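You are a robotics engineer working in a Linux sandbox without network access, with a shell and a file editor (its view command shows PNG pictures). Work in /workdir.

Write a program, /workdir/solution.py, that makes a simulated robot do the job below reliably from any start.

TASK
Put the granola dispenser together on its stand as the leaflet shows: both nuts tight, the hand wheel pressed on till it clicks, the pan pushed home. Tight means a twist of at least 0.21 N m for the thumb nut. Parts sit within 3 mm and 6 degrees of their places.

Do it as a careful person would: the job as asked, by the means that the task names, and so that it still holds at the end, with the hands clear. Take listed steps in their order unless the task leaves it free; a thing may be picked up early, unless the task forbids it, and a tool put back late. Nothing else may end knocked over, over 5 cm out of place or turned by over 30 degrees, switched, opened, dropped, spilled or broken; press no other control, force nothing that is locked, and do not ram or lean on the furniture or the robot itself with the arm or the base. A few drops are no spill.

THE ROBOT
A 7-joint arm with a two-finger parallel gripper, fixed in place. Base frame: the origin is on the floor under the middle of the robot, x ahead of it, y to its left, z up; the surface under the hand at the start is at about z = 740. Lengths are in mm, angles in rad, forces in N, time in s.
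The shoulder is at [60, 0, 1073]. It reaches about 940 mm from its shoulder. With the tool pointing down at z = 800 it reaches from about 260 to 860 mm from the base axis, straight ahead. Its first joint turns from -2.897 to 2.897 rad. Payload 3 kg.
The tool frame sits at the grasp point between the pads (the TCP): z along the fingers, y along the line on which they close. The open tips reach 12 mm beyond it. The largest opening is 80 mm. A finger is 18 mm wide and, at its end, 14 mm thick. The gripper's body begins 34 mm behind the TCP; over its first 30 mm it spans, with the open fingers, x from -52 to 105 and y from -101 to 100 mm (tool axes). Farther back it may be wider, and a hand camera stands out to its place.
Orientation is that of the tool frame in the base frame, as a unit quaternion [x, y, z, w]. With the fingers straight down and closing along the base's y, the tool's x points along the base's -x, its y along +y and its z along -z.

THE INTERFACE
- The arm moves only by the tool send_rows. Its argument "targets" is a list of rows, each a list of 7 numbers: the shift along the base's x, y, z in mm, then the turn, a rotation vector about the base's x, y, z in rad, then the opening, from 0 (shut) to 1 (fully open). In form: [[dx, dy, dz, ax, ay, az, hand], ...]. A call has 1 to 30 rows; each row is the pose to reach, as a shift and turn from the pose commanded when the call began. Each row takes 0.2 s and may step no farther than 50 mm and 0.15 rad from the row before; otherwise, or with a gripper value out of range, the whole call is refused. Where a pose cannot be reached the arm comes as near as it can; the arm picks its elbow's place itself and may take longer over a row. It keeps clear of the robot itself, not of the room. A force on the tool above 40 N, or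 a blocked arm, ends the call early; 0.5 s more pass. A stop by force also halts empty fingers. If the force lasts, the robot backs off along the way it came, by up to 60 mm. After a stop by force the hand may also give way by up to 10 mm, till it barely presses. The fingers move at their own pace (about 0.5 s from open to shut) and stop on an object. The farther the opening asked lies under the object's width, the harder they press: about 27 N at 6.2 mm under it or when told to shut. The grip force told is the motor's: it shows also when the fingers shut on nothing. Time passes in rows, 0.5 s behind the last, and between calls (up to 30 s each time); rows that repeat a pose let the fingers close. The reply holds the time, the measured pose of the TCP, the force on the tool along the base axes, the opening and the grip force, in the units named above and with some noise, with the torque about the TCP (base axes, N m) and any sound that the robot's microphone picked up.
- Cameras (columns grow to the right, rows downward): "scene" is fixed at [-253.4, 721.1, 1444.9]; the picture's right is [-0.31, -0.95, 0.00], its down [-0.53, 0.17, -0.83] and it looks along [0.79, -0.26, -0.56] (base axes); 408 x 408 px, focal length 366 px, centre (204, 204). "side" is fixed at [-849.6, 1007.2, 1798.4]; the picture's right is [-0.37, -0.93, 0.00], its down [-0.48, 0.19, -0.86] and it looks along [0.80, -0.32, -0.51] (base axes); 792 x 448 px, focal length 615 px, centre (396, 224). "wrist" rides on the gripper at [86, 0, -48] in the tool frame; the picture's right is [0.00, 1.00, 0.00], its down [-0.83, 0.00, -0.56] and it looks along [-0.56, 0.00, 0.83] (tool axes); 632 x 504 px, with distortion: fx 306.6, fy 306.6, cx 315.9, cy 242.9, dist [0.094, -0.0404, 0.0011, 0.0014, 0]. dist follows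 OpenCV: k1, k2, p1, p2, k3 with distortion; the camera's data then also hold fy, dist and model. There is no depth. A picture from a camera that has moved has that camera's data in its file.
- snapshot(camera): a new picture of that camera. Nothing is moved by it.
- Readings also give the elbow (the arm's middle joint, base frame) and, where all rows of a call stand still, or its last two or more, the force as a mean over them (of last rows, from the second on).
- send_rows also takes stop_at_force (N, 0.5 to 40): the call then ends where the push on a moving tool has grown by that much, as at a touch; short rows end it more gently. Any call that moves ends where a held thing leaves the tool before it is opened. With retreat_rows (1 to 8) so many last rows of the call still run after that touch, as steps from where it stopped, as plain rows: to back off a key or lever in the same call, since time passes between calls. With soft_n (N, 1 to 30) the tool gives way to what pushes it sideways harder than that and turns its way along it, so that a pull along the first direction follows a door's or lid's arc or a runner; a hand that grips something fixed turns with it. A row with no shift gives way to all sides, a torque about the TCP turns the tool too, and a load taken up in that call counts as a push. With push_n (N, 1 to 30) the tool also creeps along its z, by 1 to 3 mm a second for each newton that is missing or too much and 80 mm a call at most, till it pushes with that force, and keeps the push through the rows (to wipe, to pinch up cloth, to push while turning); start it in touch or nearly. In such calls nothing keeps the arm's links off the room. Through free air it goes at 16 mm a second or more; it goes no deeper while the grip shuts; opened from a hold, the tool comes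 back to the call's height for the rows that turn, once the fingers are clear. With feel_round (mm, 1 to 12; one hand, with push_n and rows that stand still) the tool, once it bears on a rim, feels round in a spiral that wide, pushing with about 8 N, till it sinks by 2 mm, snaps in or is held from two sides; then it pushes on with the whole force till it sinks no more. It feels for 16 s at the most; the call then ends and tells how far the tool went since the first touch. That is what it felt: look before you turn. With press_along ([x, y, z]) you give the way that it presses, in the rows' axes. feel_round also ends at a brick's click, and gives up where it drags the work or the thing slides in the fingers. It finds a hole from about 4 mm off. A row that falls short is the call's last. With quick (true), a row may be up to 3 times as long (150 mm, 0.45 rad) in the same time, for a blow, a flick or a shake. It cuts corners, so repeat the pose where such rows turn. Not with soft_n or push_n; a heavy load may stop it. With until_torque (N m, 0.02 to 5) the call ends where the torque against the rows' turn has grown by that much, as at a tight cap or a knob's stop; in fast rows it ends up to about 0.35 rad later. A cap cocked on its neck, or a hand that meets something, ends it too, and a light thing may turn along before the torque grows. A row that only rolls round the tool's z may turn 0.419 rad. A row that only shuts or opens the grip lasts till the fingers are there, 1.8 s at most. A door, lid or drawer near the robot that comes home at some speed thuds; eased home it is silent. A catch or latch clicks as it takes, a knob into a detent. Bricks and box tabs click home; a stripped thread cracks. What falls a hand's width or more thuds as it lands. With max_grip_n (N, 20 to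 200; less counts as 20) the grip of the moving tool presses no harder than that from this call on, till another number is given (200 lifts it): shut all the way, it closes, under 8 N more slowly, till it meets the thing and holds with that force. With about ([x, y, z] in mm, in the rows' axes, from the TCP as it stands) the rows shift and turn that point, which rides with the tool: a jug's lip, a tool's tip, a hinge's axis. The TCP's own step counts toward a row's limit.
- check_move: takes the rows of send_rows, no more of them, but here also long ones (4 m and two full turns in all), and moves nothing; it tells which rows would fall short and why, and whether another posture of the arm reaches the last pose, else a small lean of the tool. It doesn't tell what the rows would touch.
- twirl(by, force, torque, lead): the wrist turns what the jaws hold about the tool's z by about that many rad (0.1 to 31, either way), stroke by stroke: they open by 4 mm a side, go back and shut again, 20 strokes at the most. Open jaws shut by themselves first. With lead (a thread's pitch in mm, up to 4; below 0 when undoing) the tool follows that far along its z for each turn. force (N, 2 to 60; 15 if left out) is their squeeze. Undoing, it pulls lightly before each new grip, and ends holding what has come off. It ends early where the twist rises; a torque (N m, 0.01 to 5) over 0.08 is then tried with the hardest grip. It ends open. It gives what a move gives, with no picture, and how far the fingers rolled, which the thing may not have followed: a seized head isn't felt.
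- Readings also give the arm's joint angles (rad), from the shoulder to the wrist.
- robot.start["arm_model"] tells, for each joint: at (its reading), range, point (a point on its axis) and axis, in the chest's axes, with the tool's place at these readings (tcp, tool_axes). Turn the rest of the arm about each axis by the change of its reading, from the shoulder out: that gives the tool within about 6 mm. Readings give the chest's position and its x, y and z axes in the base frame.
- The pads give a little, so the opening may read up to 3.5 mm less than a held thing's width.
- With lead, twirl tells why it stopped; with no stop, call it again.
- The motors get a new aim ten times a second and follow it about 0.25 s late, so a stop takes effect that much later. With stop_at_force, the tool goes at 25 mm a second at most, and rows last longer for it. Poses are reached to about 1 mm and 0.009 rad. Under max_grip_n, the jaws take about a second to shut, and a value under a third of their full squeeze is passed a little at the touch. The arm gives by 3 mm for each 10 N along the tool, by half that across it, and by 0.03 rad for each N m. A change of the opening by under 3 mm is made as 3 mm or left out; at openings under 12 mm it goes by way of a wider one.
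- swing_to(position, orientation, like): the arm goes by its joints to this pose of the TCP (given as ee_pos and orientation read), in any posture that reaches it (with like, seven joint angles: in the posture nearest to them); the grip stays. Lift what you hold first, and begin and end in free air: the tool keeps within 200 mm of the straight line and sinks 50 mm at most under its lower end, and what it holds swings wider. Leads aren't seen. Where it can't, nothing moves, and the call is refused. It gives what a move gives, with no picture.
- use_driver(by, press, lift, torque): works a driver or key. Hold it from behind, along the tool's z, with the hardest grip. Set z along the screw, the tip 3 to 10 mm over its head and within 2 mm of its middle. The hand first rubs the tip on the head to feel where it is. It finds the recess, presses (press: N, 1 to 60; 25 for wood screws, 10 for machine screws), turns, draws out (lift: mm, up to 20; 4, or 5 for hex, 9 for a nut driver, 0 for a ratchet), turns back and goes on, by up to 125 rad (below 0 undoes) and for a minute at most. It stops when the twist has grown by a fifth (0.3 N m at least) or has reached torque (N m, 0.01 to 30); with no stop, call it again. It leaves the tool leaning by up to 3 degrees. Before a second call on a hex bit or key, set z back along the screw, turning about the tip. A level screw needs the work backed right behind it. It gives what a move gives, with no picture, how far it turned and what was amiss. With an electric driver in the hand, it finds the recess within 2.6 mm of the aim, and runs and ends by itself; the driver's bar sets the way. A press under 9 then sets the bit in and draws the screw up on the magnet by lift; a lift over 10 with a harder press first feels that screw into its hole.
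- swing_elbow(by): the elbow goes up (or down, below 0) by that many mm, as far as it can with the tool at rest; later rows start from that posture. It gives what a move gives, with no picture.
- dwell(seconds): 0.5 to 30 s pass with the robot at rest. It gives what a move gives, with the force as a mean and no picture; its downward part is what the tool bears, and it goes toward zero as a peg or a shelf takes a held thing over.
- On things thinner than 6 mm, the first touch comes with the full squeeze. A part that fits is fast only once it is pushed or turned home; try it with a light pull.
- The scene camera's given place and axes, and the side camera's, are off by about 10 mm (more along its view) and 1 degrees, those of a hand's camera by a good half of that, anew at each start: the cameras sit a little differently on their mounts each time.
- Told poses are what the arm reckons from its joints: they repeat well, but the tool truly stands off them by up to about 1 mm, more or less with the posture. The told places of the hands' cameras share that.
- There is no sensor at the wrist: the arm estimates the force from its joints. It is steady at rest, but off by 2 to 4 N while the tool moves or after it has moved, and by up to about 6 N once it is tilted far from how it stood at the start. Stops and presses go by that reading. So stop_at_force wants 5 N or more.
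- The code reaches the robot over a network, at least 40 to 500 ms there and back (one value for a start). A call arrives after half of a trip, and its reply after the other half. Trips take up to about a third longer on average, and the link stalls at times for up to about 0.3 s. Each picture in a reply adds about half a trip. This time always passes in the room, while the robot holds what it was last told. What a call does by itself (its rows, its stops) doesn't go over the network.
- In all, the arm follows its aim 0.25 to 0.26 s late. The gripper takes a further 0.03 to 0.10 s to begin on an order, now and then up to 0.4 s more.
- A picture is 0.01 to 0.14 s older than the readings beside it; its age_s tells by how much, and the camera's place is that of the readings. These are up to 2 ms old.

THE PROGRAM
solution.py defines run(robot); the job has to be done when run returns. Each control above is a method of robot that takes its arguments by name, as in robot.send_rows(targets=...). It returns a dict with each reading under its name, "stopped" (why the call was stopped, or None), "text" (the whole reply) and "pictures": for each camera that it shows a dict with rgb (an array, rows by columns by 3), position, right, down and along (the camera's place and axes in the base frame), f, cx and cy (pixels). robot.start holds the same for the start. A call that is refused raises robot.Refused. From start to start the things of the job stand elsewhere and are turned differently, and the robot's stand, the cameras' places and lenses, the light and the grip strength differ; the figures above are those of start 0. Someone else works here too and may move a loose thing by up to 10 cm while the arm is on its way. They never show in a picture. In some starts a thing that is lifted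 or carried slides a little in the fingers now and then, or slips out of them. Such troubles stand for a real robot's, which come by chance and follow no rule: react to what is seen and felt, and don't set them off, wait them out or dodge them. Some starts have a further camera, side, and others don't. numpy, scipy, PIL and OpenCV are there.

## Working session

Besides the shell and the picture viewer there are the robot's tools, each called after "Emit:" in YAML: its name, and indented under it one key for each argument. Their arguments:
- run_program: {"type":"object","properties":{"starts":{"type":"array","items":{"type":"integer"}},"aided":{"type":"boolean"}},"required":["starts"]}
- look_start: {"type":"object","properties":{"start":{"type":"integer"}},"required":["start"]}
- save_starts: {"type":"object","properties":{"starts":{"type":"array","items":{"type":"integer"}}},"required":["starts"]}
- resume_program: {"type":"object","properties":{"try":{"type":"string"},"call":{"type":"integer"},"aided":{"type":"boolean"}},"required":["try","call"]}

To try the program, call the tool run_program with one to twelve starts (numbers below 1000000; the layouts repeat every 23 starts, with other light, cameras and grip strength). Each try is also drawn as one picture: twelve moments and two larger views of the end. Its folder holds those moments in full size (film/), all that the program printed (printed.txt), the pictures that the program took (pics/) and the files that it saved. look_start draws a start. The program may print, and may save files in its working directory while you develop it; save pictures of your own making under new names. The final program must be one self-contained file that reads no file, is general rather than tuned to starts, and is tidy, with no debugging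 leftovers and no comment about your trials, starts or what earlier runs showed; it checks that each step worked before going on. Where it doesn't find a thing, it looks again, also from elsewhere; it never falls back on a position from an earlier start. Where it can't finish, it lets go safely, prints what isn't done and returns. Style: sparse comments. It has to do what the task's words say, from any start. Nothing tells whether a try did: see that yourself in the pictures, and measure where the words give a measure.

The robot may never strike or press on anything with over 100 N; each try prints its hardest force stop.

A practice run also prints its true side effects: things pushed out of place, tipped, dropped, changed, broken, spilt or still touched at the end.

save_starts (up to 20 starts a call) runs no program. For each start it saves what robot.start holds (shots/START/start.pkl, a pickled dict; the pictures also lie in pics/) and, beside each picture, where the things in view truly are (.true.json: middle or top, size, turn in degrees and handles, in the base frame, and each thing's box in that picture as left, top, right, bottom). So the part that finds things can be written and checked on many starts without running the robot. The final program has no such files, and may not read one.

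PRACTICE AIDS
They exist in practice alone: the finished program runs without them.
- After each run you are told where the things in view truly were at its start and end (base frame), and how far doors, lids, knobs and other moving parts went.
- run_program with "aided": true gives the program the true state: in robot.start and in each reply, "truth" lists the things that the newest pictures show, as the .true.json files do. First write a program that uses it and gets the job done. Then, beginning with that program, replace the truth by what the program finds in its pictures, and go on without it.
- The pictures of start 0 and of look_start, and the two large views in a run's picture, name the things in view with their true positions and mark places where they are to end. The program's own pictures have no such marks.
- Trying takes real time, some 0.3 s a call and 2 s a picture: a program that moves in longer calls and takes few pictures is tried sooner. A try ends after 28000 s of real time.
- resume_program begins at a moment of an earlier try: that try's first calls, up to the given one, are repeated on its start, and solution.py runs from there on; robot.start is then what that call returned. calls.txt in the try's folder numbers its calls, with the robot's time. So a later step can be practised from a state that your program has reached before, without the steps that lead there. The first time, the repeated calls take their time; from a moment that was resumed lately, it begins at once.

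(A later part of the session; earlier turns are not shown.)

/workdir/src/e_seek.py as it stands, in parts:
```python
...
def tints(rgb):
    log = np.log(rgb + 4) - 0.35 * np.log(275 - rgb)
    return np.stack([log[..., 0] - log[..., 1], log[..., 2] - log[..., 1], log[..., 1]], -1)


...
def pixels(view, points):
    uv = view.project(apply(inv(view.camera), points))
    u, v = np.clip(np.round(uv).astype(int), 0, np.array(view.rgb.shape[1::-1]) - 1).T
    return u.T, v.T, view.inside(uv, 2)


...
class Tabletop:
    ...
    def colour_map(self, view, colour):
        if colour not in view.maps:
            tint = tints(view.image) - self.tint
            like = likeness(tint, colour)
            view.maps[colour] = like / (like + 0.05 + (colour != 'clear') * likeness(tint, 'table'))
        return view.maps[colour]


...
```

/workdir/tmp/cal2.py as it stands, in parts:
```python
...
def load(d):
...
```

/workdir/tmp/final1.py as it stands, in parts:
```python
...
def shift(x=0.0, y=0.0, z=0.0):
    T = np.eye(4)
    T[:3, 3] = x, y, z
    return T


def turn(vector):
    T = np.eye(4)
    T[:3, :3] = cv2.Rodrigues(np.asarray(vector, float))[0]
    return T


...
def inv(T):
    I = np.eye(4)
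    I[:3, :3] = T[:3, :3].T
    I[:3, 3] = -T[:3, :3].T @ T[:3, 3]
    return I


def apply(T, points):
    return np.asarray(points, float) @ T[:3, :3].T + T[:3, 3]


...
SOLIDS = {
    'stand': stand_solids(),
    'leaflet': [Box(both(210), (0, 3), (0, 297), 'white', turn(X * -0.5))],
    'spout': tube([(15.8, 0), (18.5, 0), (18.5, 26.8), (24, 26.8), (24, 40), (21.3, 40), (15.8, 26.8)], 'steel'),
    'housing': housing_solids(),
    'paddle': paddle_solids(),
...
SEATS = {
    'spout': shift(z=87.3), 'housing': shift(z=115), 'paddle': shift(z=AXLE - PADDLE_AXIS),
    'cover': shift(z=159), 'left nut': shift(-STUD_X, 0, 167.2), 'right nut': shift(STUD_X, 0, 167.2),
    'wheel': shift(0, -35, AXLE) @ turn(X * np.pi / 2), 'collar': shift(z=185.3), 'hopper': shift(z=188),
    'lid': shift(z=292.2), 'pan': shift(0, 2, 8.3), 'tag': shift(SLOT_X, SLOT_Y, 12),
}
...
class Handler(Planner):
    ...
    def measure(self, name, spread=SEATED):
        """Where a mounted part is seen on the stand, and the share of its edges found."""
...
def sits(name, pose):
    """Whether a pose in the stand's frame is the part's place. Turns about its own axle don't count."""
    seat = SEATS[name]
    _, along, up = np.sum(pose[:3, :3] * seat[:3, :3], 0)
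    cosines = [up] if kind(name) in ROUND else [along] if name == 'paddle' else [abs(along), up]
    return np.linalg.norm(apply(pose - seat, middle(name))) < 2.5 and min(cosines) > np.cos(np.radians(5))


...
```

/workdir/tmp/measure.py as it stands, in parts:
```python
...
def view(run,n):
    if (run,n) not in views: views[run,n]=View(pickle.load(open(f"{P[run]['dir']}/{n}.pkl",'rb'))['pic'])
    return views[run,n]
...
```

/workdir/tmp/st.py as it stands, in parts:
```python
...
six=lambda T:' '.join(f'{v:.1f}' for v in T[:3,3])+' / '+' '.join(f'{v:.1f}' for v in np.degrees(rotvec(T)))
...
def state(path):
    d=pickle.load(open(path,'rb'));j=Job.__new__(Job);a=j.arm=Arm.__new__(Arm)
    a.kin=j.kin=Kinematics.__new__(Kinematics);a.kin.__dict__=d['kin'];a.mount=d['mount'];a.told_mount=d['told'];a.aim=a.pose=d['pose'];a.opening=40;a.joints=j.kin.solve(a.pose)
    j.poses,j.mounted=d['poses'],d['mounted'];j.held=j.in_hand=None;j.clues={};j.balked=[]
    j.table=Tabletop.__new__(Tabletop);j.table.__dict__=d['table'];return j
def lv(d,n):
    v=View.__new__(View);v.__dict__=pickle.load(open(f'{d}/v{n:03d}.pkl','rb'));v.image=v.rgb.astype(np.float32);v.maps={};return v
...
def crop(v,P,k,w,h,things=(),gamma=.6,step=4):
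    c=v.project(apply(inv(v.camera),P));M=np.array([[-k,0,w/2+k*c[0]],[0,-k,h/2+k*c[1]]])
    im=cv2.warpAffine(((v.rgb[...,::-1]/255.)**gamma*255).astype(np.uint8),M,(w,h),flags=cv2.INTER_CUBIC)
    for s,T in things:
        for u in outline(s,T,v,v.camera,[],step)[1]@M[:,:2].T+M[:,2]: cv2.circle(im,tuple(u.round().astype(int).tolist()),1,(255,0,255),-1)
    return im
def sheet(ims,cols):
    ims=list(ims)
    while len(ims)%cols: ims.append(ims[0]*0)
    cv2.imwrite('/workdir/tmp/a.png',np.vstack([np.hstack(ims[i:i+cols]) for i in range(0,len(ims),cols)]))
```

```bash
cd /workdir; cat tmp/dev.py tmp/run1.py tmp/run2.py; ls runs/041_start210 | head -30; ls runs/041_start210/pics | wc -l; grep -n "" runs/041_start210/log.txt | head -60 | cut -c1-200
```

```text
# ======== development hooks
import pickle as _pk, traceback as _tb
_log=open('log.txt','w',buffering=1)
def L(*a): print(*a,file=_log)
_rec0=Job.recover
def _rec(s,e): L('NOTE recover',repr(e),s.held);_rec0(s,e)
Job.recover=_rec
_J=[None];_n=[0,0]
def _six(T): return ' '.join(f'{v:.1f}' for v in T[:3,3])+' / '+' '.join(f'{v:.1f}' for v in np.degrees(rotvec(T)))
class _Rob:
    def __init__(s,r): s._r=r;s.start=r.start;s.Refused=r.Refused
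    def __getattr__(s,k):
        f=getattr(s._r,k)
        def g(**kw):
            _n[0]+=1
            r=f(**kw)
            if k=='snapshot': _n[1]+=1;_J[0].truth=r.get('truth');return r
            t=[l for l in r['text'].split('\n') if not l.startswith(('time','ee_pos','orientation','contact_force','wrist_torque','opening','finger_force','joint','elbow','chest','mean force','stops so far'))]
            o={a:b for a,b in kw.items() if a not in('targets','position','orientation','like','press_along')}
            L(f"  #{_n[0]} {k[:5]}{len(kw.get('targets',[])) or ''} {o or ''} t{r['time']:.0f} p{r['ee_pos']} F{np.round(r['contact_force'],1).tolist()} T{r['wrist_torque']} o{r['opening']} g{r['finger_force']}",' '.join(t).replace('the force on the tool changed by as much as was asked','FORCE').replace("; the commanded pose now lies on the row's line, as far along as the tool got",'').replace('; the commanded pose is now the measured one','')[:330])
            return r
        return g
_fit0=fit;_quiet=[0];_shots=[]
def _note(solids,guess,P,q,v,others):
    n=next((n for n,s in {**SOLIDS,**{a+'+':b for a,b in SOUGHT.items()}}.items() if s is solids),'asm')
    L(f'    fit{len(_shots)} {n} q{q:.2f} d {_six(inv(guess)@P)}')
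    _,uv,_=outline(solids,P,v,v.camera,others,2)
    if not hasattr(v,'num'):
        v.num=len(_shots);_pk.dump({a:b for a,b in v.__dict__.items() if a not in('image','fingers','edge_maps','maps','glare')},open(f'v{v.num:03d}.pkl','wb'))
    _shots.append((n,v.num,guess,P,q,uv));_pk.dump(_shots,open('fits.pkl','wb'))
def fit(solids,guess,views,spread,others=(),*a,**k):
    P,q=_fit0(solids,guess,views,spread,others,*a,**k)
    if not _quiet[0]: _note(solids,guess,P,q,views[-1],others)
    return P,q
_cal0=Cell.calibrate
def _cal(s,v):
    _quiet[0]+=1;q=_cal0(s,v);_quiet[0]-=1
    L('calibrate',np.round(q,2),_six(s.poses['stand']),'mount',_six(inv(s.arm.told_mount)@s.arm.mount));return q
Cell.calibrate=_cal
_seek0=seek
def seek(*a,**k):
    _quiet[0]+=1
    P,m=_seek0(*a,**k);_quiet[0]-=1
    L(f'    seek {a[0]} {m:.2f}',None if P is None else _six(P));return P,m
_sc0=seek_closely
def seek_closely(name,views,others,table,poses):
    _quiet[0]+=1;P,m=_sc0(name,views,others,table,poses);_quiet[0]-=1
    for v in views: _note(SOLIDS[name],poses[0],P,m,v,others)
    return P,m
_sih=seek_in_hand
def seek_in_hand(solids,view,others,table,H):
    _quiet[0]+=1;G,q=_sih(solids,view,others,table,H);_quiet[0]-=1
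    _note(solids,view.tool@H,view.tool@G,q,view,others);return G,q
def _wrap(cls,name,show=None):
    f=getattr(cls,name)
    def g(self,*a,**k):
        L(name,*[x for x in a if isinstance(x,(str,int,float))])
        try: r=f(self,*a,**k)
        except Exception as e: L(name,'RAISED',repr(e));raise
        if show: L(name,'->',show(self,r,a))
        return r
    setattr(cls,name,g)
_tl=lambda g:g and f't{np.degrees(np.arcsin(-g.pose[2,0])):.0f}/a{np.degrees(gap(g.pose,g.entry)[1]):.0f} w{g.width}'
_wrap(Handler,"pick");_wrap(Job,"shove",lambda s,r,a:r);_wrap(Job,"tighten",lambda s,r,a:r);_wrap(Job,"screw_on");_wrap(Handler,"insert");_wrap(Cell,"travel") if 0 else 0;_wrap(Cell,'relocate');_wrap(Handler,'set_down');_wrap(Job,'check',lambda s,r,a:r);_wrap(Job,'recover');_wrap(Cell,'study',lambda s,r,a:(round(r[1],2),'tip',round(float(np.degrees(np.arccos(r[0][2,2])))),_six(r[0])))
_wrap(Planner,'choose_righting',lambda s,r,a:(round(r[0],1),_tl(r[1]),r[3] is not None and _six(r[3])));_wrap(Handler,'grasp',lambda s,r,a:(r,_tl(a[2])))
_wrap(Handler,'choose_draw',lambda s,r,a:(round(r[0],1),_tl(r[1])))
_wrap(Handler,'lower',lambda s,r,a:(r,_six(inv(s.poses['stand']@a[0])@s.arm.pose@s.in_hand)))
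_wrap(Handler,'sight',lambda s,r,a:'in hand '+_six(s.grip.pose@s.in_hand)+' stand '+_six(s.poses['stand']))
_wrap(Handler,'measure',lambda s,r,a:(round(r[1],2),_six(inv(s.mounted[a[0]])@r[0])))
_wrap(Handler,'feel',lambda s,r,a:(r,_six(inv(s.poses['stand']@a[0])@s.arm.pose@s.in_hand)))
_wrap(Handler,'press',lambda s,r,a:r)
def _save(j,tag):
    L('STATE',tag,'call',_n[0])
    _pk.dump(dict(pose=j.arm.pose,poses=j.poses,mounted=j.mounted,table=j.table.__dict__,mount=j.arm.mount,told=j.arm.told_mount,grip=j.arm.grip,kin=j.kin.__dict__),open(f'state_{tag}.pkl','wb'))
def _load(cls,robot,path,loose=False):
    d=_pk.load(open(path,'rb'))
    j=cls.__new__(cls);a=j.arm=Arm.__new__(Arm);a.robot=robot;a.clicked=False
    a.kin=j.kin=Kinematics.__new__(Kinematics);a.kin.__dict__=d['kin'];a.grip=d['grip'];a.mount=d['mount'];a.told_mount=d['told']
    j.poses,j.mounted=d['poses'],d['mounted'];j.held=j.in_hand=None;j.clues={};j.balked=[]
    j.table=Tabletop.__new__(Tabletop);j.table.__dict__=d['table']
    _J[0]=j;a.note(robot.dwell(seconds=0.5));L('RESUME off by',gap(a.pose,d['pose']));assert loose or gap(a.pose,d['pose'])[0]<8
    return j

_tp0=Arm.take_posture
def _tp(a,q):
    L('POSTURE now',np.round(a.joints,2).tolist(),'want',np.round(q,2).tolist());_tp0(a,q);L('POSTURE got',np.round(a.joints,2).tolist())
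Arm.take_posture=_tp

def run(robot):
    j=_J[0]=Job(_Rob(robot))
    try:
        j.survey();_save(j,'survey')
        for n in SEATS: j.mount(n);_save(j,n.replace(' ',''))
        print('done',j.fallen())
    except Exception as e: L(_tb.format_exc());print('failed',list(j.mounted)[-1:],repr(e))
    j.withdraw()

def run(robot):
    j=_load(Job,_Rob(robot),STATE)
    try:
        for n in SEATS:
            if n not in j.mounted: j.mount(n);_save(j,n.replace(' ',''))
        print('done',j.fallen())
    except Exception as e: L(_tb.format_exc());print('failed',list(j.mounted)[-1:],repr(e))
    j.withdraw()
calls.txt
film
film.png
fits.pkl
log.txt
pics
printed.txt
solution.py
state_collar.pkl
state_cover.pkl
state_hopper.pkl
state_housing.pkl
state_leftnut.pkl
state_lid.pkl
state_paddle.pkl
state_rightnut.pkl
state_spout.pkl
state_survey.pkl
state_wheel.pkl
v000.pkl
v005.pkl
v010.pkl
v011.pkl
v012.pkl
v013.pkl
v014.pkl
v015.pkl
v016.pkl
v017.pkl
v018.pkl
1134
1:  #1 send_7  t2 p[549.0, 104.6, 1110.5] F[-1.0, -1.4, -0.6] T[0.22, -0.19, 0.03] o80.0 g0.2 
2:  #3 send_8  t5 p[463.5, 294.5, 1109.8] F[0.0, -0.9, -0.6] T[-0.01, -0.08, 0.01] o80.0 g0.1 
3:  #5 send_8  t7 p[309.0, 433.7, 1109.9] F[2.1, -1.5, -1.4] T[0.05, 0.16, -0.01] o80.0 g0.0 
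4:POSTURE now [0.49, -0.2, 0.53, 2.16, 0.11, 1.16, -0.09] want [1.05, -0.17, -0.0, 2.16, -0.0, 1.15, -0.0]
5:  #6 swing  t9 p[309.2, 433.2, 1110.0] F[1.0, 0.0, -0.9] T[0.01, 0.0, -0.08] o80.0 g0.0 
6:POSTURE got [1.01, -0.17, 0.04, 2.16, 0.01, 1.15, -0.01]
7:    seek stand 0.85 638.9 399.8 740.5 / -0.1 -0.1 -44.8
8:    fit0 leaflet q0.38 d 0.4 5.3 0.1 / -0.0 0.0 1.8
9:    fit1 leaflet q0.56 d -5.0 6.0 -0.0 / -0.0 0.0 -0.5
10:    fit2 leaflet q0.32 d -6.7 2.2 0.0 / 0.0 0.0 -2.6
11:    fit3 leaflet q0.40 d 8.6 13.7 0.1 / -0.0 0.0 6.3
12:    fit4 leaflet q0.46 d -7.2 -7.7 -0.0 / -0.0 0.0 -2.6
13:  #8 send_22  t15 p[615.1, 396.0, 1037.5] F[-0.8, -0.6, -0.2] T[-0.14, 0.02, -0.16] o80.0 g0.1 
14:  #10 send_14  t19 p[651.1, 364.7, 1034.1] F[-1.2, -0.3, -0.8] T[-0.09, -0.08, -0.06] o80.0 g0.0 
15:  #12 send_14  t23 p[530.9, 326.5, 1005.2] F[0.7, -0.8, -1.2] T[0.03, -0.04, 0.02] o80.0 g0.1 
16:  #14 send_15  t27 p[612.2, 427.4, 1034.7] F[-0.4, -2.2, -1.6] T[0.26, -0.2, -0.05] o80.0 g0.1 
17:POSTURE now [0.92, 0.56, -0.41, 1.41, 0.43, 1.28, 1.22] want [0.6, 0.52, 0.01, 1.42, 0.2, 1.24, 1.33]
18:  #15 swing  t28 p[612.4, 427.2, 1034.4] F[-0.3, -0.6, -1.2] T[0.05, 0.02, 0.05] o80.0 g0.0 
19:POSTURE got [0.6, 0.52, 0.02, 1.42, 0.2, 1.24, 1.34]
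20:calibrate [0.91 0.85 0.89 0.89 0.78 0.89 0.78] 641.1 400.0 740.0 / 0.1 -0.1 -44.9 mount -2.5 2.5 5.0 / 0.2 0.1 0.2
21:    fit5 leaflet q0.36 d 4.8 1.0 0.6 / 0.0 0.2 2.3
22:    fit6 leaflet q0.37 d 4.6 8.6 0.6 / 0.0 0.2 4.4
23:    fit7 leaflet q0.37 d -4.4 0.8 0.6 / 0.0 0.2 -0.2
24:    fit8 leaflet q0.36 d -5.2 -6.4 0.6 / 0.0 0.2 -2.3
25:    fit9 leaflet q0.37 d -13.5 -5.5 0.5 / 0.0 0.1 -4.7
26:    seek paddle 0.76 521.1 543.8 739.8 / 0.0 0.0 -27.2
27:    seek block 0.93 595.0 592.5 740.0 / -0.0 -0.0 146.1
28:    seek collar 0.85 591.8 272.6 739.7 / -0.0 -0.0 0.0
29:    seek drainer 0.80 786.9 292.4 739.8 / 0.1 -0.0 32.7
30:    seek lid 0.91 910.8 175.5 739.8 / -0.0 -0.0 0.0
31:    seek cover 0.51 336.5 572.4 739.9 / 0.0 -0.0 123.4
32:    seek housing 0.91 336.4 573.3 740.1 / 0.0 -0.0 123.2
33:    seek wheel 0.85 736.0 164.5 739.9 / -0.0 -0.0 0.0
34:    seek pan 0.40 486.5 600.5 740.0 / 0.0 -0.0 -138.0
35:    seek nut 0.84 660.3 137.5 739.9 / 0.0 0.0 0.0
36:    seek nut 0.85 760.1 81.5 739.9 / 0.0 -0.0 -0.0
37:    seek spout 0.85 429.0 416.3 739.7 / 0.0 -0.0 -0.0
38:    seek cover 0.44 378.1 605.0 740.0 / -0.0 0.0 43.3
39:    seek pan 0.39 557.3 459.1 740.0 / 0.0 0.0 -20.1
40:relocate cover
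41:  #17 send_12  t62 p[540.1, 139.3, 1110.7] F[0.2, -1.2, -1.5] T[0.09, 0.04, 0.03] o80.0 g0.1 
42:  #19 send_8  t64 p[441.3, 323.3, 1110.3] F[0.3, -0.8, -0.9] T[0.04, 0.07, -0.15] o80.0 g0.0 
43:  #21 send_8  t66 p[276.9, 451.0, 1110.1] F[0.9, -2.4, -0.7] T[0.07, 0.02, -0.11] o80.0 g0.0 
44:    seek cover 0.33 441.1 598.8 740.0 / 0.0 -0.0 152.9
45:    seek cover 0.39 382.1 585.3 768.9 / 85.2 34.1 34.1
46:  #23 send_19  t88 p[603.0, 441.4, 1055.9] F[-1.5, 1.1, -0.1] T[-0.12, -0.23, -0.03] o80.0 g0.1 
47:    seek cover 0.33 705.7 361.6 854.6 / -0.0 0.0 149.9
48:    seek cover 0.37 595.4 356.9 776.3 / 38.9 103.2 103.2
49:    seek cover 0.08 425.3 419.2 740.0 / -0.0 -0.0 87.7
50:    seek cover 0.29 589.8 485.6 780.0 / -168.5 -63.2 0.0
51:  #25 send_15  t118 p[503.7, 308.1, 1012.8] F[1.2, 0.2, -1.2] T[-0.01, -0.05, -0.06] o80.0 g0.0 
52:    seek cover 0.36 580.7 465.8 854.3 / 0.0 0.0 46.8
53:    seek cover 0.49 605.5 436.5 776.5 / 42.2 -100.4 -100.4
54:    seek cover 0.38 386.5 616.7 740.0 / -0.0 0.0 27.2
55:    seek cover 0.36 579.8 470.7 780.0 / -158.3 -85.6 -0.0
56:  #27 send_14  t149 p[657.8, 345.5, 1055.4] F[-0.8, 0.6, -0.5] T[-0.13, -0.03, -0.04] o80.0 g0.1 
57:    seek cover 0.41 580.2 421.8 747.3 / -0.0 0.0 156.8
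58:    seek cover 0.47 710.8 332.2 776.5 / 41.7 -100.8 -100.9
59:    seek cover 0.76 408.1 638.7 740.0 / -0.0 -0.0 135.1
60:study cover
```

```bash
cd /workdir; tail -45 runs/041_start242/log.txt | cut -c1-220; ls runs/041_start242/pics | tail -12; ls runs/041_start242
```

```text
  #431 send_3  t932 p[517.6, 606.5, 836.1] F[0.0, 2.3, 1.5] T[-0.15, 0.1, 0.04] o19.9 g0.1 
  #432 send_6 {'stop_at_force': 8} t934 p[519.4, 605.5, 810.9] F[-0.4, -0.4, 1.4] T[0.11, 0.05, 0.04] o19.9 g0.2 
  #433 send_12 {'stop_at_force': 7} t937 p[521.2, 603.4, 781.2] F[-0.4, 0.5, 0.8] T[0.09, 0.1, 0.2] o19.9 g0.1 
  #434 send_3  t938 p[521.2, 603.4, 781.3] F[-0.4, 0.6, 0.8] T[0.09, 0.1, 0.2] o3.4 g27.9 
grasp -> (True, 't5/a0 w4')
  #435 send_4  t940 p[521.2, 603.8, 794.7] F[-0.2, 1.3, 0.1] T[-0.08, 0.06, -0.08] o3.4 g27.2 
  #436 send_6  t942 p[521.3, 603.3, 840.5] F[-0.7, 2.2, -0.2] T[-0.08, 0.02, -0.14] o3.4 g27.8 
insert 2.0
  #437 send_11  t945 p[521.7, 430.8, 833.2] F[-1.4, 1.9, -0.7] T[-0.14, 0.18, -0.08] o3.4 g28.3 
sight
    fit113 asm q0.54 d -0.1 -0.8 0.2 / 0.0 -0.0 0.4
sight -> in hand 0.4 0.0 -0.6 / 0.0 0.0 0.0 stand 639.5 399.7 740.2 / 0.3 0.1 -44.9
  #439 send_4  t947 p[521.1, 430.5, 809.4] F[0.0, 1.5, 0.3] T[0.13, 0.02, -0.08] o3.4 g28.4 
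sight
    fit114 asm q0.63 d 0.5 -0.6 -1.0 / -0.0 -0.0 -0.3
sight -> in hand -0.2 0.0 -0.4 / 0.0 0.0 0.0 stand 639.4 398.9 739.2 / 0.2 0.1 -45.2
lower 11.5
  #441 send_3  t949 p[521.6, 429.6, 803.5] F[0.4, 0.7, 1.1] T[0.04, 0.16, 0.02] o3.4 g28.1 
  #442 send_14 {'stop_at_force': 6} t951 p[522.1, 429.8, 800.9] F[0.6, 0.2, 1.1] T[-0.03, 0.04, 0.01] o3.4 g27.6 stopped in row 6: FORCE
  #443 send_12 {'stop_at_force': 6} t952 p[521.5, 428.8, 801.2] F[1.5, 0.5, 1.1] T[-0.17, 0.42, 0.07] o3.4 g27.8 stopped in row 4: FORCE
lower -> (np.float64(12.447304395604043), '0.1 -0.2 12.4 / 0.2 0.3 -0.1')
feel
  #444 send_2 {'push_n': 7, 'feel_round': 3} t963 p[519.5, 430.9, 794.1] F[-0.1, 1.3, 0.2] T[-0.03, 0.19, -0.03] o3.4 g27.7 the tool went since the first touch: [-2.2, 1.6, -7.2] stopped in row 2: it sank and bears again
feel -> (np.float64(5.771757708217926), '-1.8 0.4 5.8 / 0.7 -1.2 0.7')
press 15
  #445 send_22 {'stop_at_force': 15} t967 p[519.7, 433.0, 789.0] F[0.0, 1.0, 0.4] T[-0.11, 0.11, -0.07] o3.4 g28.1 stopped in row 18: FORCE
  #446 send_3  t968 p[522.1, 430.2, 790.3] F[-1.1, 1.4, 1.7] T[-0.19, 0.1, -0.09] o3.4 g28.0 
press -> 0.44164727088828215
  #447 send_3  t970 p[522.1, 429.2, 789.6] F[-0.7, 1.1, -1.0] T[-0.04, 0.19, 0.2] o13.5 g0.1 
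  #448 send_3  t971 p[521.2, 430.0, 801.4] F[0.1, 0.7, -2.4] T[-0.06, 0.2, -0.26] o13.5 g0.1 
  #449 send_5  t972 p[518.9, 432.1, 841.2] F[1.2, 2.1, -0.7] T[-0.16, 0.19, -0.06] o13.5 g0.0 
check tag
measure tag
    fit115 asm q0.62 d 0.2 -0.1 -0.3 / -0.0 0.0 0.0
    fit116 tag q0.74 d -1.1 -0.0 -0.1 / -0.2 -1.4 0.1
measure -> (np.float64(0.74), '-1.1 -0.0 -0.1 / -0.2 -1.4 0.1')
check -> True
STATE tag call 450
study lid
  #451 send_22  t978 p[551.4, 406.7, 1218.8] F[0.0, 1.1, 0.1] T[-0.16, 0.17, -0.06] o13.5 g0.1 
  #453 send_14  t982 p[615.5, 312.2, 1218.6] F[-0.8, 0.5, 2.4] T[0.07, 0.03, 0.04] o13.5 g0.1 
    fit117 lid q0.79 d 1.0 0.6 0.5 / -0.2 -0.1 0.0
    fit118 lid q0.79 d 1.0 0.6 0.5 / -0.2 -0.1 0.0
study -> (np.float64(0.79), 'tip', 0, '639.9 398.7 1031.8 / 0.1 -0.2 29.8')
  #455 send_10  t986 p[390.5, 185.8, 1140.2] F[0.7, 3.2, 0.1] T[-0.22, 0.12, 0.01] o13.5 g0.0 
480_wrist.json
480_wrist.png
488_wrist.json
488_wrist.png
490_wrist.json
490_wrist.png
501_wrist.json
501_wrist.png
503_wrist.json
503_wrist.png
505_wrist.json
505_wrist.png
calls.txt
film
film.png
fits.pkl
log.txt
pics
printed.txt
solution.py
state_collar.pkl
state_cover.pkl
state_hopper.pkl
state_housing.pkl
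state_leftnut.pkl
state_lid.pkl
state_paddle.pkl
state_pan.pkl
state_rightnut.pkl
state_spout.pkl
state_survey.pkl
state_tag.pkl
state_wheel.pkl
v000.pkl
v005.pkl
v010.pkl
v011.pkl
v013.pkl
v015.pkl
v017.pkl
v018.pkl
v020.pkl
v022.pkl
v024.pkl
v025.pkl
v027.pkl
v029.pkl
v031.pkl
v032.pkl
v034.pkl
v036.pkl
v038.pkl
v039.pkl
v041.pkl
v043.pkl
v045.pkl
v047.pkl
v049.pkl
v051.pkl
v053.pkl
v055.pkl
v056.pkl
v058.pkl
v060.pkl
v062.pkl
v064.pkl
v066.pkl
v068.pkl
v070.pkl
v072.pkl
v073.pkl
v075.pkl
v077.pkl
v079.pkl
v080.pkl
v082.pkl
v084.pkl
v086.pkl
v088.pkl
v090.pkl
v092.pkl
v094.pkl
v095.pkl
v097.pkl
v099.pkl
v101.pkl
v102.pkl
v103.pkl
v105.pkl
v107.pkl
v109.pkl
v111.pkl
v113.pkl
v114.pkl
v115.pkl
v117.pkl
v118.pkl
```

```bash
cd /workdir; cat > tmp/q2.py <<'E'
exec(open('/workdir/tmp/st.py').read())
d='/workdir/runs/041_start242'
F=pickle.load(open(d+'/fits.pkl','rb'));j=state(d+'/state_tag.pkl')
ims=[]
S=j.poses['stand']@SEATS['tag']
for n in (113,114,115):
    v=lv(d,n);ims.append(crop(v,apply(S,Z*30),2.2,500,500,[(SOLIDS['tag'],F[116][3])] if n==115 else []))
v=lv(d,115);ims.append(crop(v,apply(S,Z*30),2.2,500,500))
sheet(ims,2)
E
python3 tmp/q2.py; cat tmp/off.py; for d in runs/041_* runs/030_*; do echo $d $(awk '/^pick tag/{f=1} f&&/^(lower|feel|press) ->|^measure ->/' $d/log.txt | sed 's/np.float64//g' | cut -c1-60 | tr '\n' ';'); done | cut -c1-420
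```

```text
import pickle,glob,time,json,sys
for f in sorted(glob.glob('/workdir/src/[a-z]_*.py')): exec(compile(open(f).read(),f,'exec'))
NAMES={'steel spout':'spout','wheel housing':'housing','housing cover':'cover','paddle wheel':'paddle','sealing collar':'collar','clear hopper':'hopper','hopper lid':'lid','spill pan':'pan','granola name tag':'tag','thumb nut':'nut','black hand wheel':'wheel','draining block':'drainer','card block':'block'}
def truth_poses(tr):
    out={}
    for t in tr:
        n=NAMES.get(t['name'])
        if not n: continue
        T=level(t['centre'][0],t['centre'][1],t['foot_top_z'][0],np.radians(t['yaw']))
        if n in('paddle','pan'): T=T@shift(y=10.3)
        if n in out: n+='2'
        out[n]=T
    if 'hopper' in out: out['drainer']=shift(z=-3)@out['hopper']
    if 'tag' in out: out['block']=shift(z=-4)@out['tag']
    return out
def survey(s):
    o,m=pickle.load(open(f'/workdir/runs/007_start{s}/survey.pkl','rb'))
    vs=[View(p,camera_pose(p)@inv(m),camera_pose(p),80) for p,_ in o]
    tr=json.load(open(glob.glob(f'/workdir/shots/{s}/pics/*side*.true.json')[0] if glob.glob(f'/workdir/shots/{s}/pics/*side*.true.json') else glob.glob(f'/workdir/shots/{s}/pics/*scene*.true.json')[0]))['things']
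    return vs,truth_poses(tr)
STARTS=(0,2,3,5,6,7,10,13,16,17,21,22)
def moved(solids,T):
    import copy
    out=[]
    for s in solids:
        c=copy.copy(s);c.frame=T@s.frame;out.append(c)
    return out
def overlay(v,things,sc=1):
    im=cv2.resize(v.rgb[...,::-1],None,fx=sc,fy=sc,interpolation=cv2.INTER_CUBIC).copy()
    for i,(s,T) in enumerate(things):
        _,uv,_=outline(s,T,v,v.camera,things[:i]+things[i+1:],3 if sc==1 else 2)
        for u in ((uv+.5)*sc).astype(int):
            if sc>1: cv2.circle(im,tuple(map(int,u)),1,(255,0,255),-1)
            else: im[u[1],u[0]]=(255,0,255)
    return im[::-1,::-1]
runs/041_start108 lower -> ((12.73514303472782), '0.5 0.1 12.7 / -0.1 -0.2 -0.;feel -> ((0.5602493519325904), '1.8 0.8 0.6 / 0.8 0.3 -0.2');measure -> ((0.93), '-0.3 -0.1 -0.1 / 0.2 -0.8 -0.1');
runs/041_start204
runs/041_start210
runs/041_start213 lower -> ((12.526117126364639), '-0.3 -0.8 12.5 / -0.2 0.4 0;feel -> ((0.46469885667892896), '2.1 -0.5 0.5 / -0.2 0.2 0.0;measure -> ((0.92), '0.4 -0.1 -0.2 / 0.1 0.2 -0.2');
runs/041_start214
runs/041_start222 lower -> ((11.814108440200563), '0.4 -0.0 11.8 / -0.2 0.2 -0;feel -> ((0.2883478442159486), '-5.2 0.1 0.3 / 0.7 -0.8 0.3';measure -> ((0.53), '-0.4 -0.3 -0.2 / 0.3 -0.3 -0.0');
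runs/041_start224 lower -> ((-0.5441430141721284), '0.3 -0.1 -0.5 / -0.2 -0.1 ;measure -> ((0.88), '0.1 0.2 -0.0 / -0.3 0.0 0.1');
runs/041_start241 lower -> ((-0.47668548970779057), '-0.5 -0.0 -0.5 / 0.1 -0.0;measure -> ((0.62), '-0.3 0.2 0.1 / -0.2 -0.3 -0.1');
runs/041_start242 lower -> ((12.447304395604043), '0.1 -0.2 12.4 / 0.2 0.3 -0.;feel -> ((5.771757708217926), '-1.8 0.4 5.8 / 0.7 -1.2 0.7');press -> 0.44164727088828215;measure -> ((0.74), '-1.1 -0.0 -0.1 / -0.2 -1.4 0.1');
runs/041_start243 lower -> ((9.806171600402998), '0.3 -0.5 9.8 / -0.0 -0.1 -0.;feel -> ((-2.1500831182688884), '-0.1 -1.6 -2.2 / 0.6 0.5 0.;measure -> ((0.8), '0.3 -0.1 -0.5 / 0.0 0.4 0.3');
runs/041_start258 lower -> ((0.44936611886939914), '0.2 -0.4 0.4 / 0.0 -0.2 0.;measure -> ((0.9), '-0.3 0.2 -0.1 / -0.2 -0.4 0.0');
runs/041_start263 lower -> ((0.5110665168926047), '0.2 0.4 0.5 / 0.2 -0.1 -0.0;measure -> ((0.77), '-0.3 0.5 0.7 / 0.1 -0.2 -0.4');
runs/030_start69 lower -> ((12.249271912218674), '-0.1 -0.4 12.2 / 0.0 0.3 -0;feel -> ((0.11626957681240668), '0.3 -2.1 0.1 / -0.0 0.4 0.7;measure -> ((0.83), '0.0 -1.2 -0.0 / 0.8 -0.1 0.9');
runs/030_start72 lower -> ((-1.1274724879101043), '-0.1 0.5 -1.1 / 0.0 -0.0 -;measure -> ((0.55), '-0.2 0.3 -0.3 / -0.2 -0.4 -0.1');measure -> ((0.54), '-0.3 0.0 0.4 / -0.0 -0.3 0.2');lower -> ((-0.16815334301853824), '-0.5 0.2 -0.2 / 0.0 -0.2 ;measure -> ((0.53), '-0.8 0.3 0.0 / -0.2 -0.6 -0.1');lower -> ((17.222858034520996), '-0.3 0.7 17.2 / 0.2 0.0 0.0;feel -> ((0.2751433272814907), '1.9 -0.3 0.3 / 0.8 -4.2 0.2';
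runs/030_start77 lower -> ((7.2207060335354), '0.1 -0.1 7.2 / -0.0 -0.1 0.1');press -> 6.315875157190639;lower -> ((8.280224481027496), '0.2 0.2 8.3 / 0.0 -0.0 0.1');press -> -2.429203820807281;measure -> ((0.91), '-0.2 -0.2 -0.1 / 0.2 -0.2 -0.4');
runs/030_start78
runs/030_start79 lower -> ((-0.23365534482541506), '-0.1 0.1 -0.2 / -0.2 -0.1;measure -> ((0.95), '-0.6 0.4 0.4 / 0.0 -0.1 -0.2');
runs/030_start80 lower -> ((-1.6471386378057318), '-0.5 0.3 -1.6 / -0.1 -0.1 ;measure -> ((0.87), '0.1 0.0 -0.0 / -0.0 -0.0 -0.1');
runs/030_start81 lower -> ((0.19127354994277113), '-0.4 -0.3 0.2 / -0.3 0.2 -;measure -> ((0.95), '-0.5 -0.0 0.0 / 0.2 -0.2 0.2');
runs/030_start82 lower -> ((-0.07713017969582125), '-0.7 -0.1 -0.1 / 0.1 -0.0;measure -> ((0.89), '-0.2 0.3 0.2 / -0.3 -0.1 0.1');
runs/030_start83 lower -> ((11.536298752558793), '-0.1 -0.1 11.5 / -0.1 -0.1 ;feel -> ((0.13992596981984207), '-2.2 -0.6 0.1 / 0.6 0.6 0.2;measure -> ((0.95), '-1.0 -0.5 -0.4 / 0.2 -0.4 0.0');
runs/030_start84 lower -> ((11.437183210123877), '-0.2 0.2 11.4 / -0.1 -0.1 -;feel -> ((-0.5391045293785766), '1.7 -1.3 -0.5 / 0.6 0.2 -0.;measure -> ((0.57), '-0.1 -0.4 -0.2 / 0.3 -0.2 -0.1');
```

View /workdir/tmp/a.png

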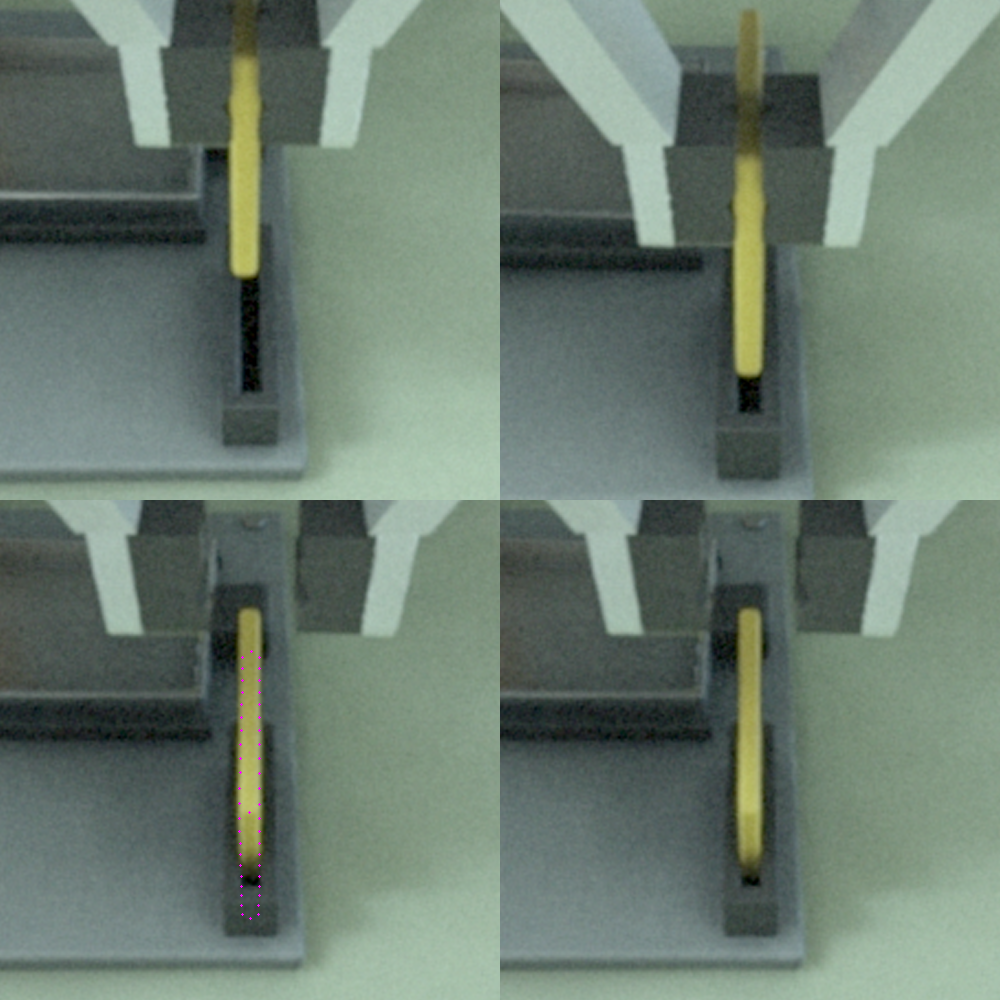

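```bash
cd /workdir; for d in runs/0[2-4]*; do [ -f $d/log.txt ] && awk -v d=$d '/^check tag/{f=1} /^check ->/{if(f&&s)print d, s, $0; f=0; s=""} f&&/^study ->/{s=$0}' $d/log.txt; done | sed 's/np.float64//g' | cut -c1-200; grep -n -A14 "^check tag" runs/030_start72/log.txt | cut -c1-160 | grep -v "#"
```

```text
runs/027_start67 study -> ((0.69), 'tip', 178, '528.7 422.5 802.2 / -67.0 -167.0 -2.8') check -> False
runs/030_start72 study -> ((0.65), 'tip', 17, '526.9 416.2 752.3 / -15.0 8.2 -43.0') check -> False
runs/030_start72 study -> ((0.73), 'tip', 19, '522.6 430.5 760.1 / 8.4 17.2 -43.5') check -> False
runs/030_start72 study -> ((0.66), 'tip', 17, '526.9 416.7 752.3 / -15.5 7.2 -43.9') check -> False
runs/041_start222 study -> ((0.77), 'tip', 1, '533.3 417.8 751.4 / 0.3 -0.5 -44.6') check -> True
732:check tag
733-measure tag
734-    fit118 asm q0.60 d -0.3 0.2 -0.3 / 0.0 0.0 0.1
735-    fit119 tag q0.55 d -0.2 0.3 -0.3 / -0.2 -0.4 -0.1
736-measure -> (np.float64(0.55), '-0.2 0.3 -0.3 / -0.2 -0.4 -0.1')
737-study tag
740-    fit120 tag q0.65 d -2.6 -6.6 4.2 / -16.5 1.8 1.4
741-    fit121 tag q0.65 d -2.6 -6.6 4.2 / -16.5 1.8 1.4
742-study -> (np.float64(0.65), 'tip', 17, '526.9 416.2 752.3 / -15.0 8.2 -43.0')
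743-check -> False
744-pick tag
745-choose_draw tag
746-choose_draw -> (inf, None)
--
766:check tag
767-measure tag
768-    fit123 asm q0.65 d -0.5 -0.2 0.3 / 0.0 0.0 -0.2
769-    fit124 tag q0.54 d -0.3 0.0 0.4 / -0.0 -0.3 0.2
770-measure -> (np.float64(0.54), '-0.3 0.0 0.4 / -0.0 -0.3 0.2')
771-study tag
774-    fit125 tag q0.73 d -15.7 0.5 12.0 / 1.3 18.7 0.8
775-    fit126 tag q0.73 d -15.7 0.5 12.0 / 1.3 18.7 0.8
776-study -> (np.float64(0.73), 'tip', 19, '522.6 430.5 760.1 / 8.4 17.2 -43.5')
777-check -> False
778-pick tag
779-grasp tag tag
--
806:check tag
807-measure tag
808-    fit130 asm q0.63 d -0.4 -0.0 -0.6 / 0.0 0.0 -0.0
809-    fit131 tag q0.53 d -0.8 0.3 0.0 / -0.2 -0.6 -0.1
810-measure -> (np.float64(0.53), '-0.8 0.3 0.0 / -0.2 -0.6 -0.1')
811-study tag
814-    fit132 tag q0.66 d -3.1 -6.3 5.1 / -16.5 0.8 0.8
815-    fit133 tag q0.66 d -3.1 -6.3 5.1 / -16.5 0.8 0.8
816-study -> (np.float64(0.66), 'tip', 17, '526.9 416.7 752.3 / -15.5 7.2 -43.9')
817-check -> False
818-pick tag
819-choose_draw tag
820-choose_draw -> (inf, None)
--
851:check tag
852-measure tag
853-    fit137 asm q0.63 d 0.2 0.2 -0.0 / 0.0 0.0 0.0
854-    fit138 tag q0.80 d -0.7 -0.1 0.2 / 0.0 -0.5 0.2
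855-measure -> (np.float64(0.8), '-0.7 -0.1 0.2 / 0.0 -0.5 0.2')
856-check -> True
857-STATE tag call 494
858-study lid
862-    fit139 lid q0.80 d 2.3 0.5 0.7 / 0.4 -0.6 0.0
863-    fit140 lid q0.80 d 2.3 0.5 0.7 / 0.4 -0.6 0.0
864-study -> (np.float64(0.8), 'tip', 1, '642.2 402.6 1031.7 / 0.4 -0.4 29.9')
```

```bash
cd /workdir; cat > tmp/q2.py <<'E'
exec(open('/workdir/tmp/st.py').read())
ims=[]
for d,ns in (('/workdir/runs/030_start72',(120,125)),('/workdir/runs/041_start222',None)):
    F=pickle.load(open(d+'/fits.pkl','rb'));j=state(d+'/state_tag.pkl')
    if ns is None: ns=[i for i,f in enumerate(F) if f[0]=='tag'][-2:-1]
    S=j.poses['stand']@SEATS['tag']
    for n in ns:
        for k in (0,1):
            v=lv(d,F[n+k][1]);ims.append(crop(v,apply(S,Z*22),3,400,400,[(SOLIDS['tag'],F[n][3])],step=2))
            print(d,n+k,six(inv(S)@v.camera))
sheet(ims,3)
E
python3 tmp/q2.py
```

```text
/workdir/runs/030_start72 120 -92.0 -102.3 187.1 / 58.4 146.2 53.0
/workdir/runs/030_start72 121 123.0 -160.1 264.0 / 50.0 -150.4 -54.2
/workdir/runs/030_start72 125 -92.8 -101.8 187.0 / 58.6 146.1 53.0
/workdir/runs/030_start72 126 122.5 -159.9 264.1 / 49.8 -150.3 -54.2
/workdir/runs/041_start222 119 -97.1 -100.0 185.1 / 57.5 145.1 53.1
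/workdir/runs/041_start222 120 119.8 -165.2 261.8 / 50.0 -150.6 -55.0
```

View /workdir/tmp/a.png

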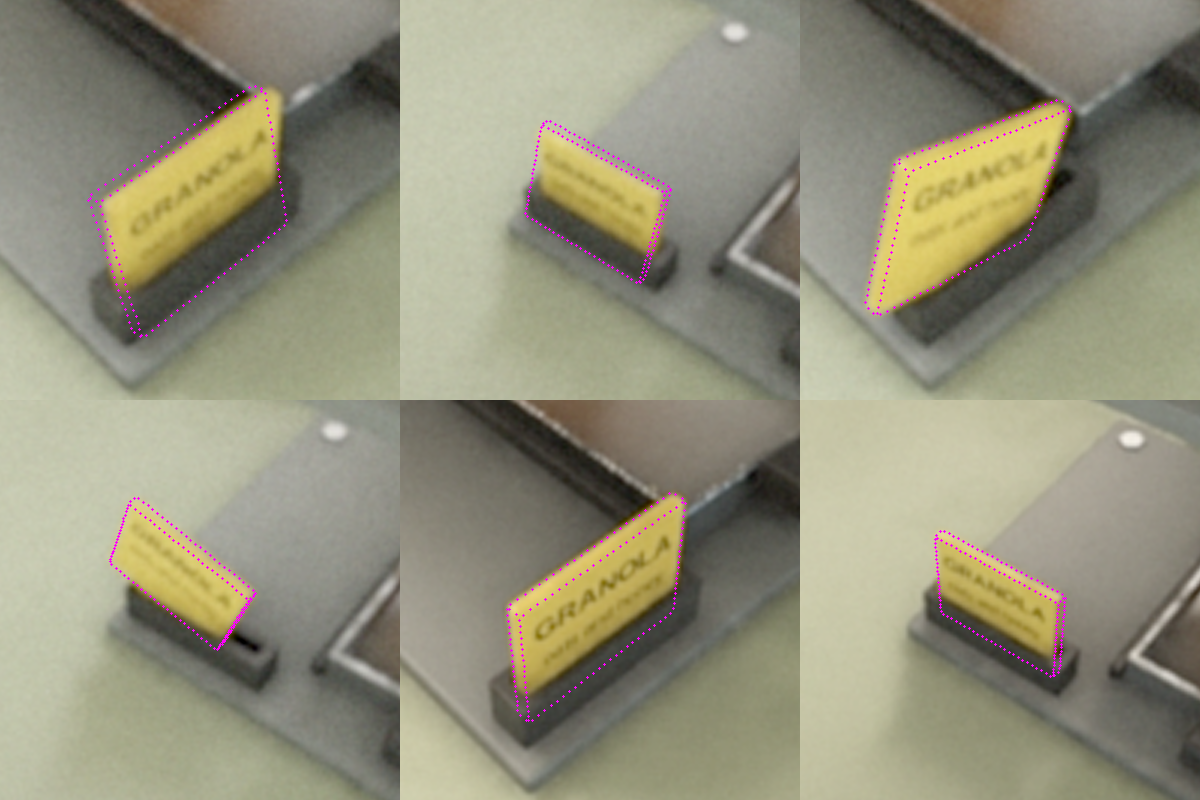

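```bash
cd /workdir; cat > tmp/q2.py <<'E'
exec(open('/workdir/tmp/st.py').read())
for d,ns in (('/workdir/runs/030_start72',(120,125,132)),('/workdir/runs/041_start222',(119,))):
    F=pickle.load(open(d+'/fits.pkl','rb'));j=state(d+'/state_tag.pkl')
    for n in ns:
        for k in (0,1):
            v=lv(d,F[n+k][1]);j.arm.snapshot=lambda:v
            P,q=j.measure('tag');print(d[-3:],n+k,round(q,2),six(inv(SEATS['tag'])@P),sits('tag',P))
            for off in (shift(z=3),shift(z=-3),shift(z=-6),shift(z=20)@turn(Y*.12)@shift(z=-20)):
                j.mounted['tag']=SEATS['tag']@off
                P,q=j.measure('tag');print('      ',round(q,2),six(inv(SEATS['tag'])@P))
            j.mounted['tag']=SEATS['tag']
E
python3 tmp/q2.py
```

```text
t72 120 0.67 -0.1 0.2 -0.3 / -0.0 0.1 0.8 True
       0.69 -2.2 -0.7 2.4 / 1.4 -1.6 -1.0
       0.64 0.5 0.9 -1.8 / -0.5 0.2 0.4
       0.6 -0.4 0.1 -6.8 / 0.1 0.3 0.8
       0.43 -2.9 0.7 0.5 / -1.2 6.6 -1.0
t72 121 0.63 0.8 0.1 -0.7 / -0.1 -0.1 -0.0 True
       0.63 1.5 -0.6 1.2 / 0.7 0.2 -0.3
       0.61 0.0 0.9 -2.4 / -0.7 -0.2 0.1
       0.61 -0.8 1.7 -4.3 / -1.5 -0.4 0.2
       0.43 -2.4 0.8 0.4 / -0.2 6.2 -0.9
t72 125 0.32 -0.5 -0.1 -0.8 / -0.2 -1.2 1.8 True
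       0.3 0.5 0.5 3.0 / -0.8 -0.6 2.4
       0.32 0.8 0.5 -2.3 / -0.4 0.2 1.2
       0.39 0.2 -0.3 -6.3 / 0.4 -0.3 1.6
       0.24 -3.0 0.0 -0.6 / 0.1 4.5 4.0
t72 126 0.42 -0.8 -0.7 -0.1 / 1.1 -1.4 -0.2 True
       0.41 -0.5 -1.2 2.4 / 1.7 -1.2 -0.2
       0.34 -2.0 -0.4 -2.3 / 0.2 -1.4 -0.8
       0.32 -1.6 -0.6 -5.6 / 0.4 -1.3 -0.7
       0.39 -5.5 -1.8 0.4 / 1.2 4.2 -0.1
t72 132 0.71 -0.4 0.4 -0.3 / -0.1 0.0 0.7 True
       0.71 -1.1 -0.2 1.2 / 0.5 -0.1 1.1
       0.71 0.3 1.0 -1.7 / -0.6 -0.0 0.3
       0.64 -0.6 0.2 -6.5 / 0.3 -0.2 0.9
       0.42 -2.9 0.8 0.4 / -1.4 6.7 -0.7
t72 133 0.57 0.4 0.1 -0.6 / 0.1 -0.6 -0.3 True
       0.57 1.1 -0.7 1.4 / 1.0 -0.4 -0.4
       0.57 -0.4 0.9 -2.4 / -0.6 -0.8 -0.1
       0.51 0.2 -0.2 -6.4 / 0.3 0.4 -0.6
       0.39 -3.0 0.5 0.6 / -0.0 5.7 -0.8
222 119 0.69 -0.4 -0.3 -1.0 / 0.3 0.1 0.7 True
       0.66 -2.4 -1.1 1.6 / 1.6 -2.0 -1.2
       0.68 0.3 0.3 -2.3 / -0.1 -0.0 0.3
       0.7 1.1 1.0 -3.8 / -0.6 -0.0 -0.0
       0.46 -2.7 0.1 -0.2 / -1.1 6.7 -0.7
222 120 0.79 -0.4 -0.4 -0.5 / 0.2 -1.0 -0.7 True
       0.79 0.4 -1.1 1.4 / 1.1 -0.8 -0.9
       0.77 -1.1 0.4 -2.4 / -0.5 -1.1 -0.5
       0.6 -0.4 -0.0 -5.9 / 0.5 -1.1 -0.3
       0.6 -3.5 -0.5 -0.3 / 0.2 4.4 1.2
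```

```bash
cd /workdir; cp -r src tmp/src_bak6; cat tmp/ed.py; cat > tmp/q2.py <<'E'
exec(open('/workdir/tmp/st.py').read())
def top_edge(view, table, seat):
    heights = np.arange(-5, 15, 0.2)
    far = -2 * np.sign(apply(inv(seat), view.camera[:3, 3])[1])
    u, v, _ = pixels(view, apply(seat, [[(x, far, 40 + z) for z in heights] for x in np.arange(-20, 21, 2)]))
    tint = tints(view.image[v, u]) - table.tint
    t=tint[..., 0] - tint[..., 1]
    return heights[0]+0.2*(t > 0.5).sum(1),heights[0]+0.2*(table.colour_map(view,'yellow')[v,u]).sum(1)
for d,ns in (('/workdir/runs/030_start72',(120,125,132)),('/workdir/runs/041_start222',(119,))):
    F=pickle.load(open(d+'/fits.pkl','rb'));j=state(d+'/state_tag.pkl')
    for n in ns:
        for k in (0,1):
            v=lv(d,F[n+k][1])
            for r in top_edge(v,j.table,j.poses['stand']@SEATS['tag']): print(n+k,np.round(r[::2],1))
E
python3 tmp/q2.py
```

```text
def sub(f,a,b):
    f='/workdir/'+(f if '/' in f else 'src/'+f);s=open(f).read();assert s.count(a)==1,(f,a,s.count(a));open(f,'w').write(s.replace(a,b))
120 [1.  1.8 1.4 1.2 2.  2.4 2.8 4.8 4.8 4.8 1.2]
120 [1.5 1.6 1.7 1.6 1.9 2.1 2.4 2.2 2.8 2.5 1.6]
121 [-0.2  0.8  0.4  0.  -0.2 -0.6  0.6  0.4  0.2  0.  -0.2]
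121 [0.6 0.7 1.  0.2 0.4 0.5 0.7 0.2 0.6 0.9 0.5]
125 [12.2 11.   9.8  8.8  7.6  6.6  6.6  5.6  4.8  3.  -0.6]
125 [11.6 10.5  9.2  8.   7.2  5.7  4.9  3.7  2.6  1.6 -0.8]
126 [ 9.6  9.2  8.8  7.2  5.4  5.   3.4  1.6  1.4 -0.2 -5. ]
126 [ 9.9  9.   8.2  7.5  5.5  4.5  3.9  1.8  1.2  0.7 -4.5]
132 [1.8 2.4 3.  2.8 2.8 2.6 3.4 5.2 5.4 4.4 1.8]
132 [2.1 2.3 2.4 2.3 2.5 2.5 2.8 2.8 3.3 3.2 1.9]
133 [1.6 1.2 0.8 2.  1.6 1.4 1.  0.8 0.6 1.8 1.6]
133 [1.1 1.1 1.6 1.8 1.6 1.1 1.2 1.4 1.  1.5 1.7]
119 [-1.2 -0.4 -0.6 -0.6  0.2  0.2  1.2  1.2  1.4  1.6  0. ]
119 [-0.8 -0.5 -0.3 -0.6 -0.1 -0.2  0.3 -0.  -0.4 -0.4 -0.2]
120 [-2.4 -1.4 -1.6 -2.  -2.4 -2.8 -1.6 -3.4 -2.  -2.2 -2.4]
120 [-1.5 -1.4 -1.2 -1.9 -2.  -1.7 -1.4 -2.3 -1.8 -1.3 -2. ]
```

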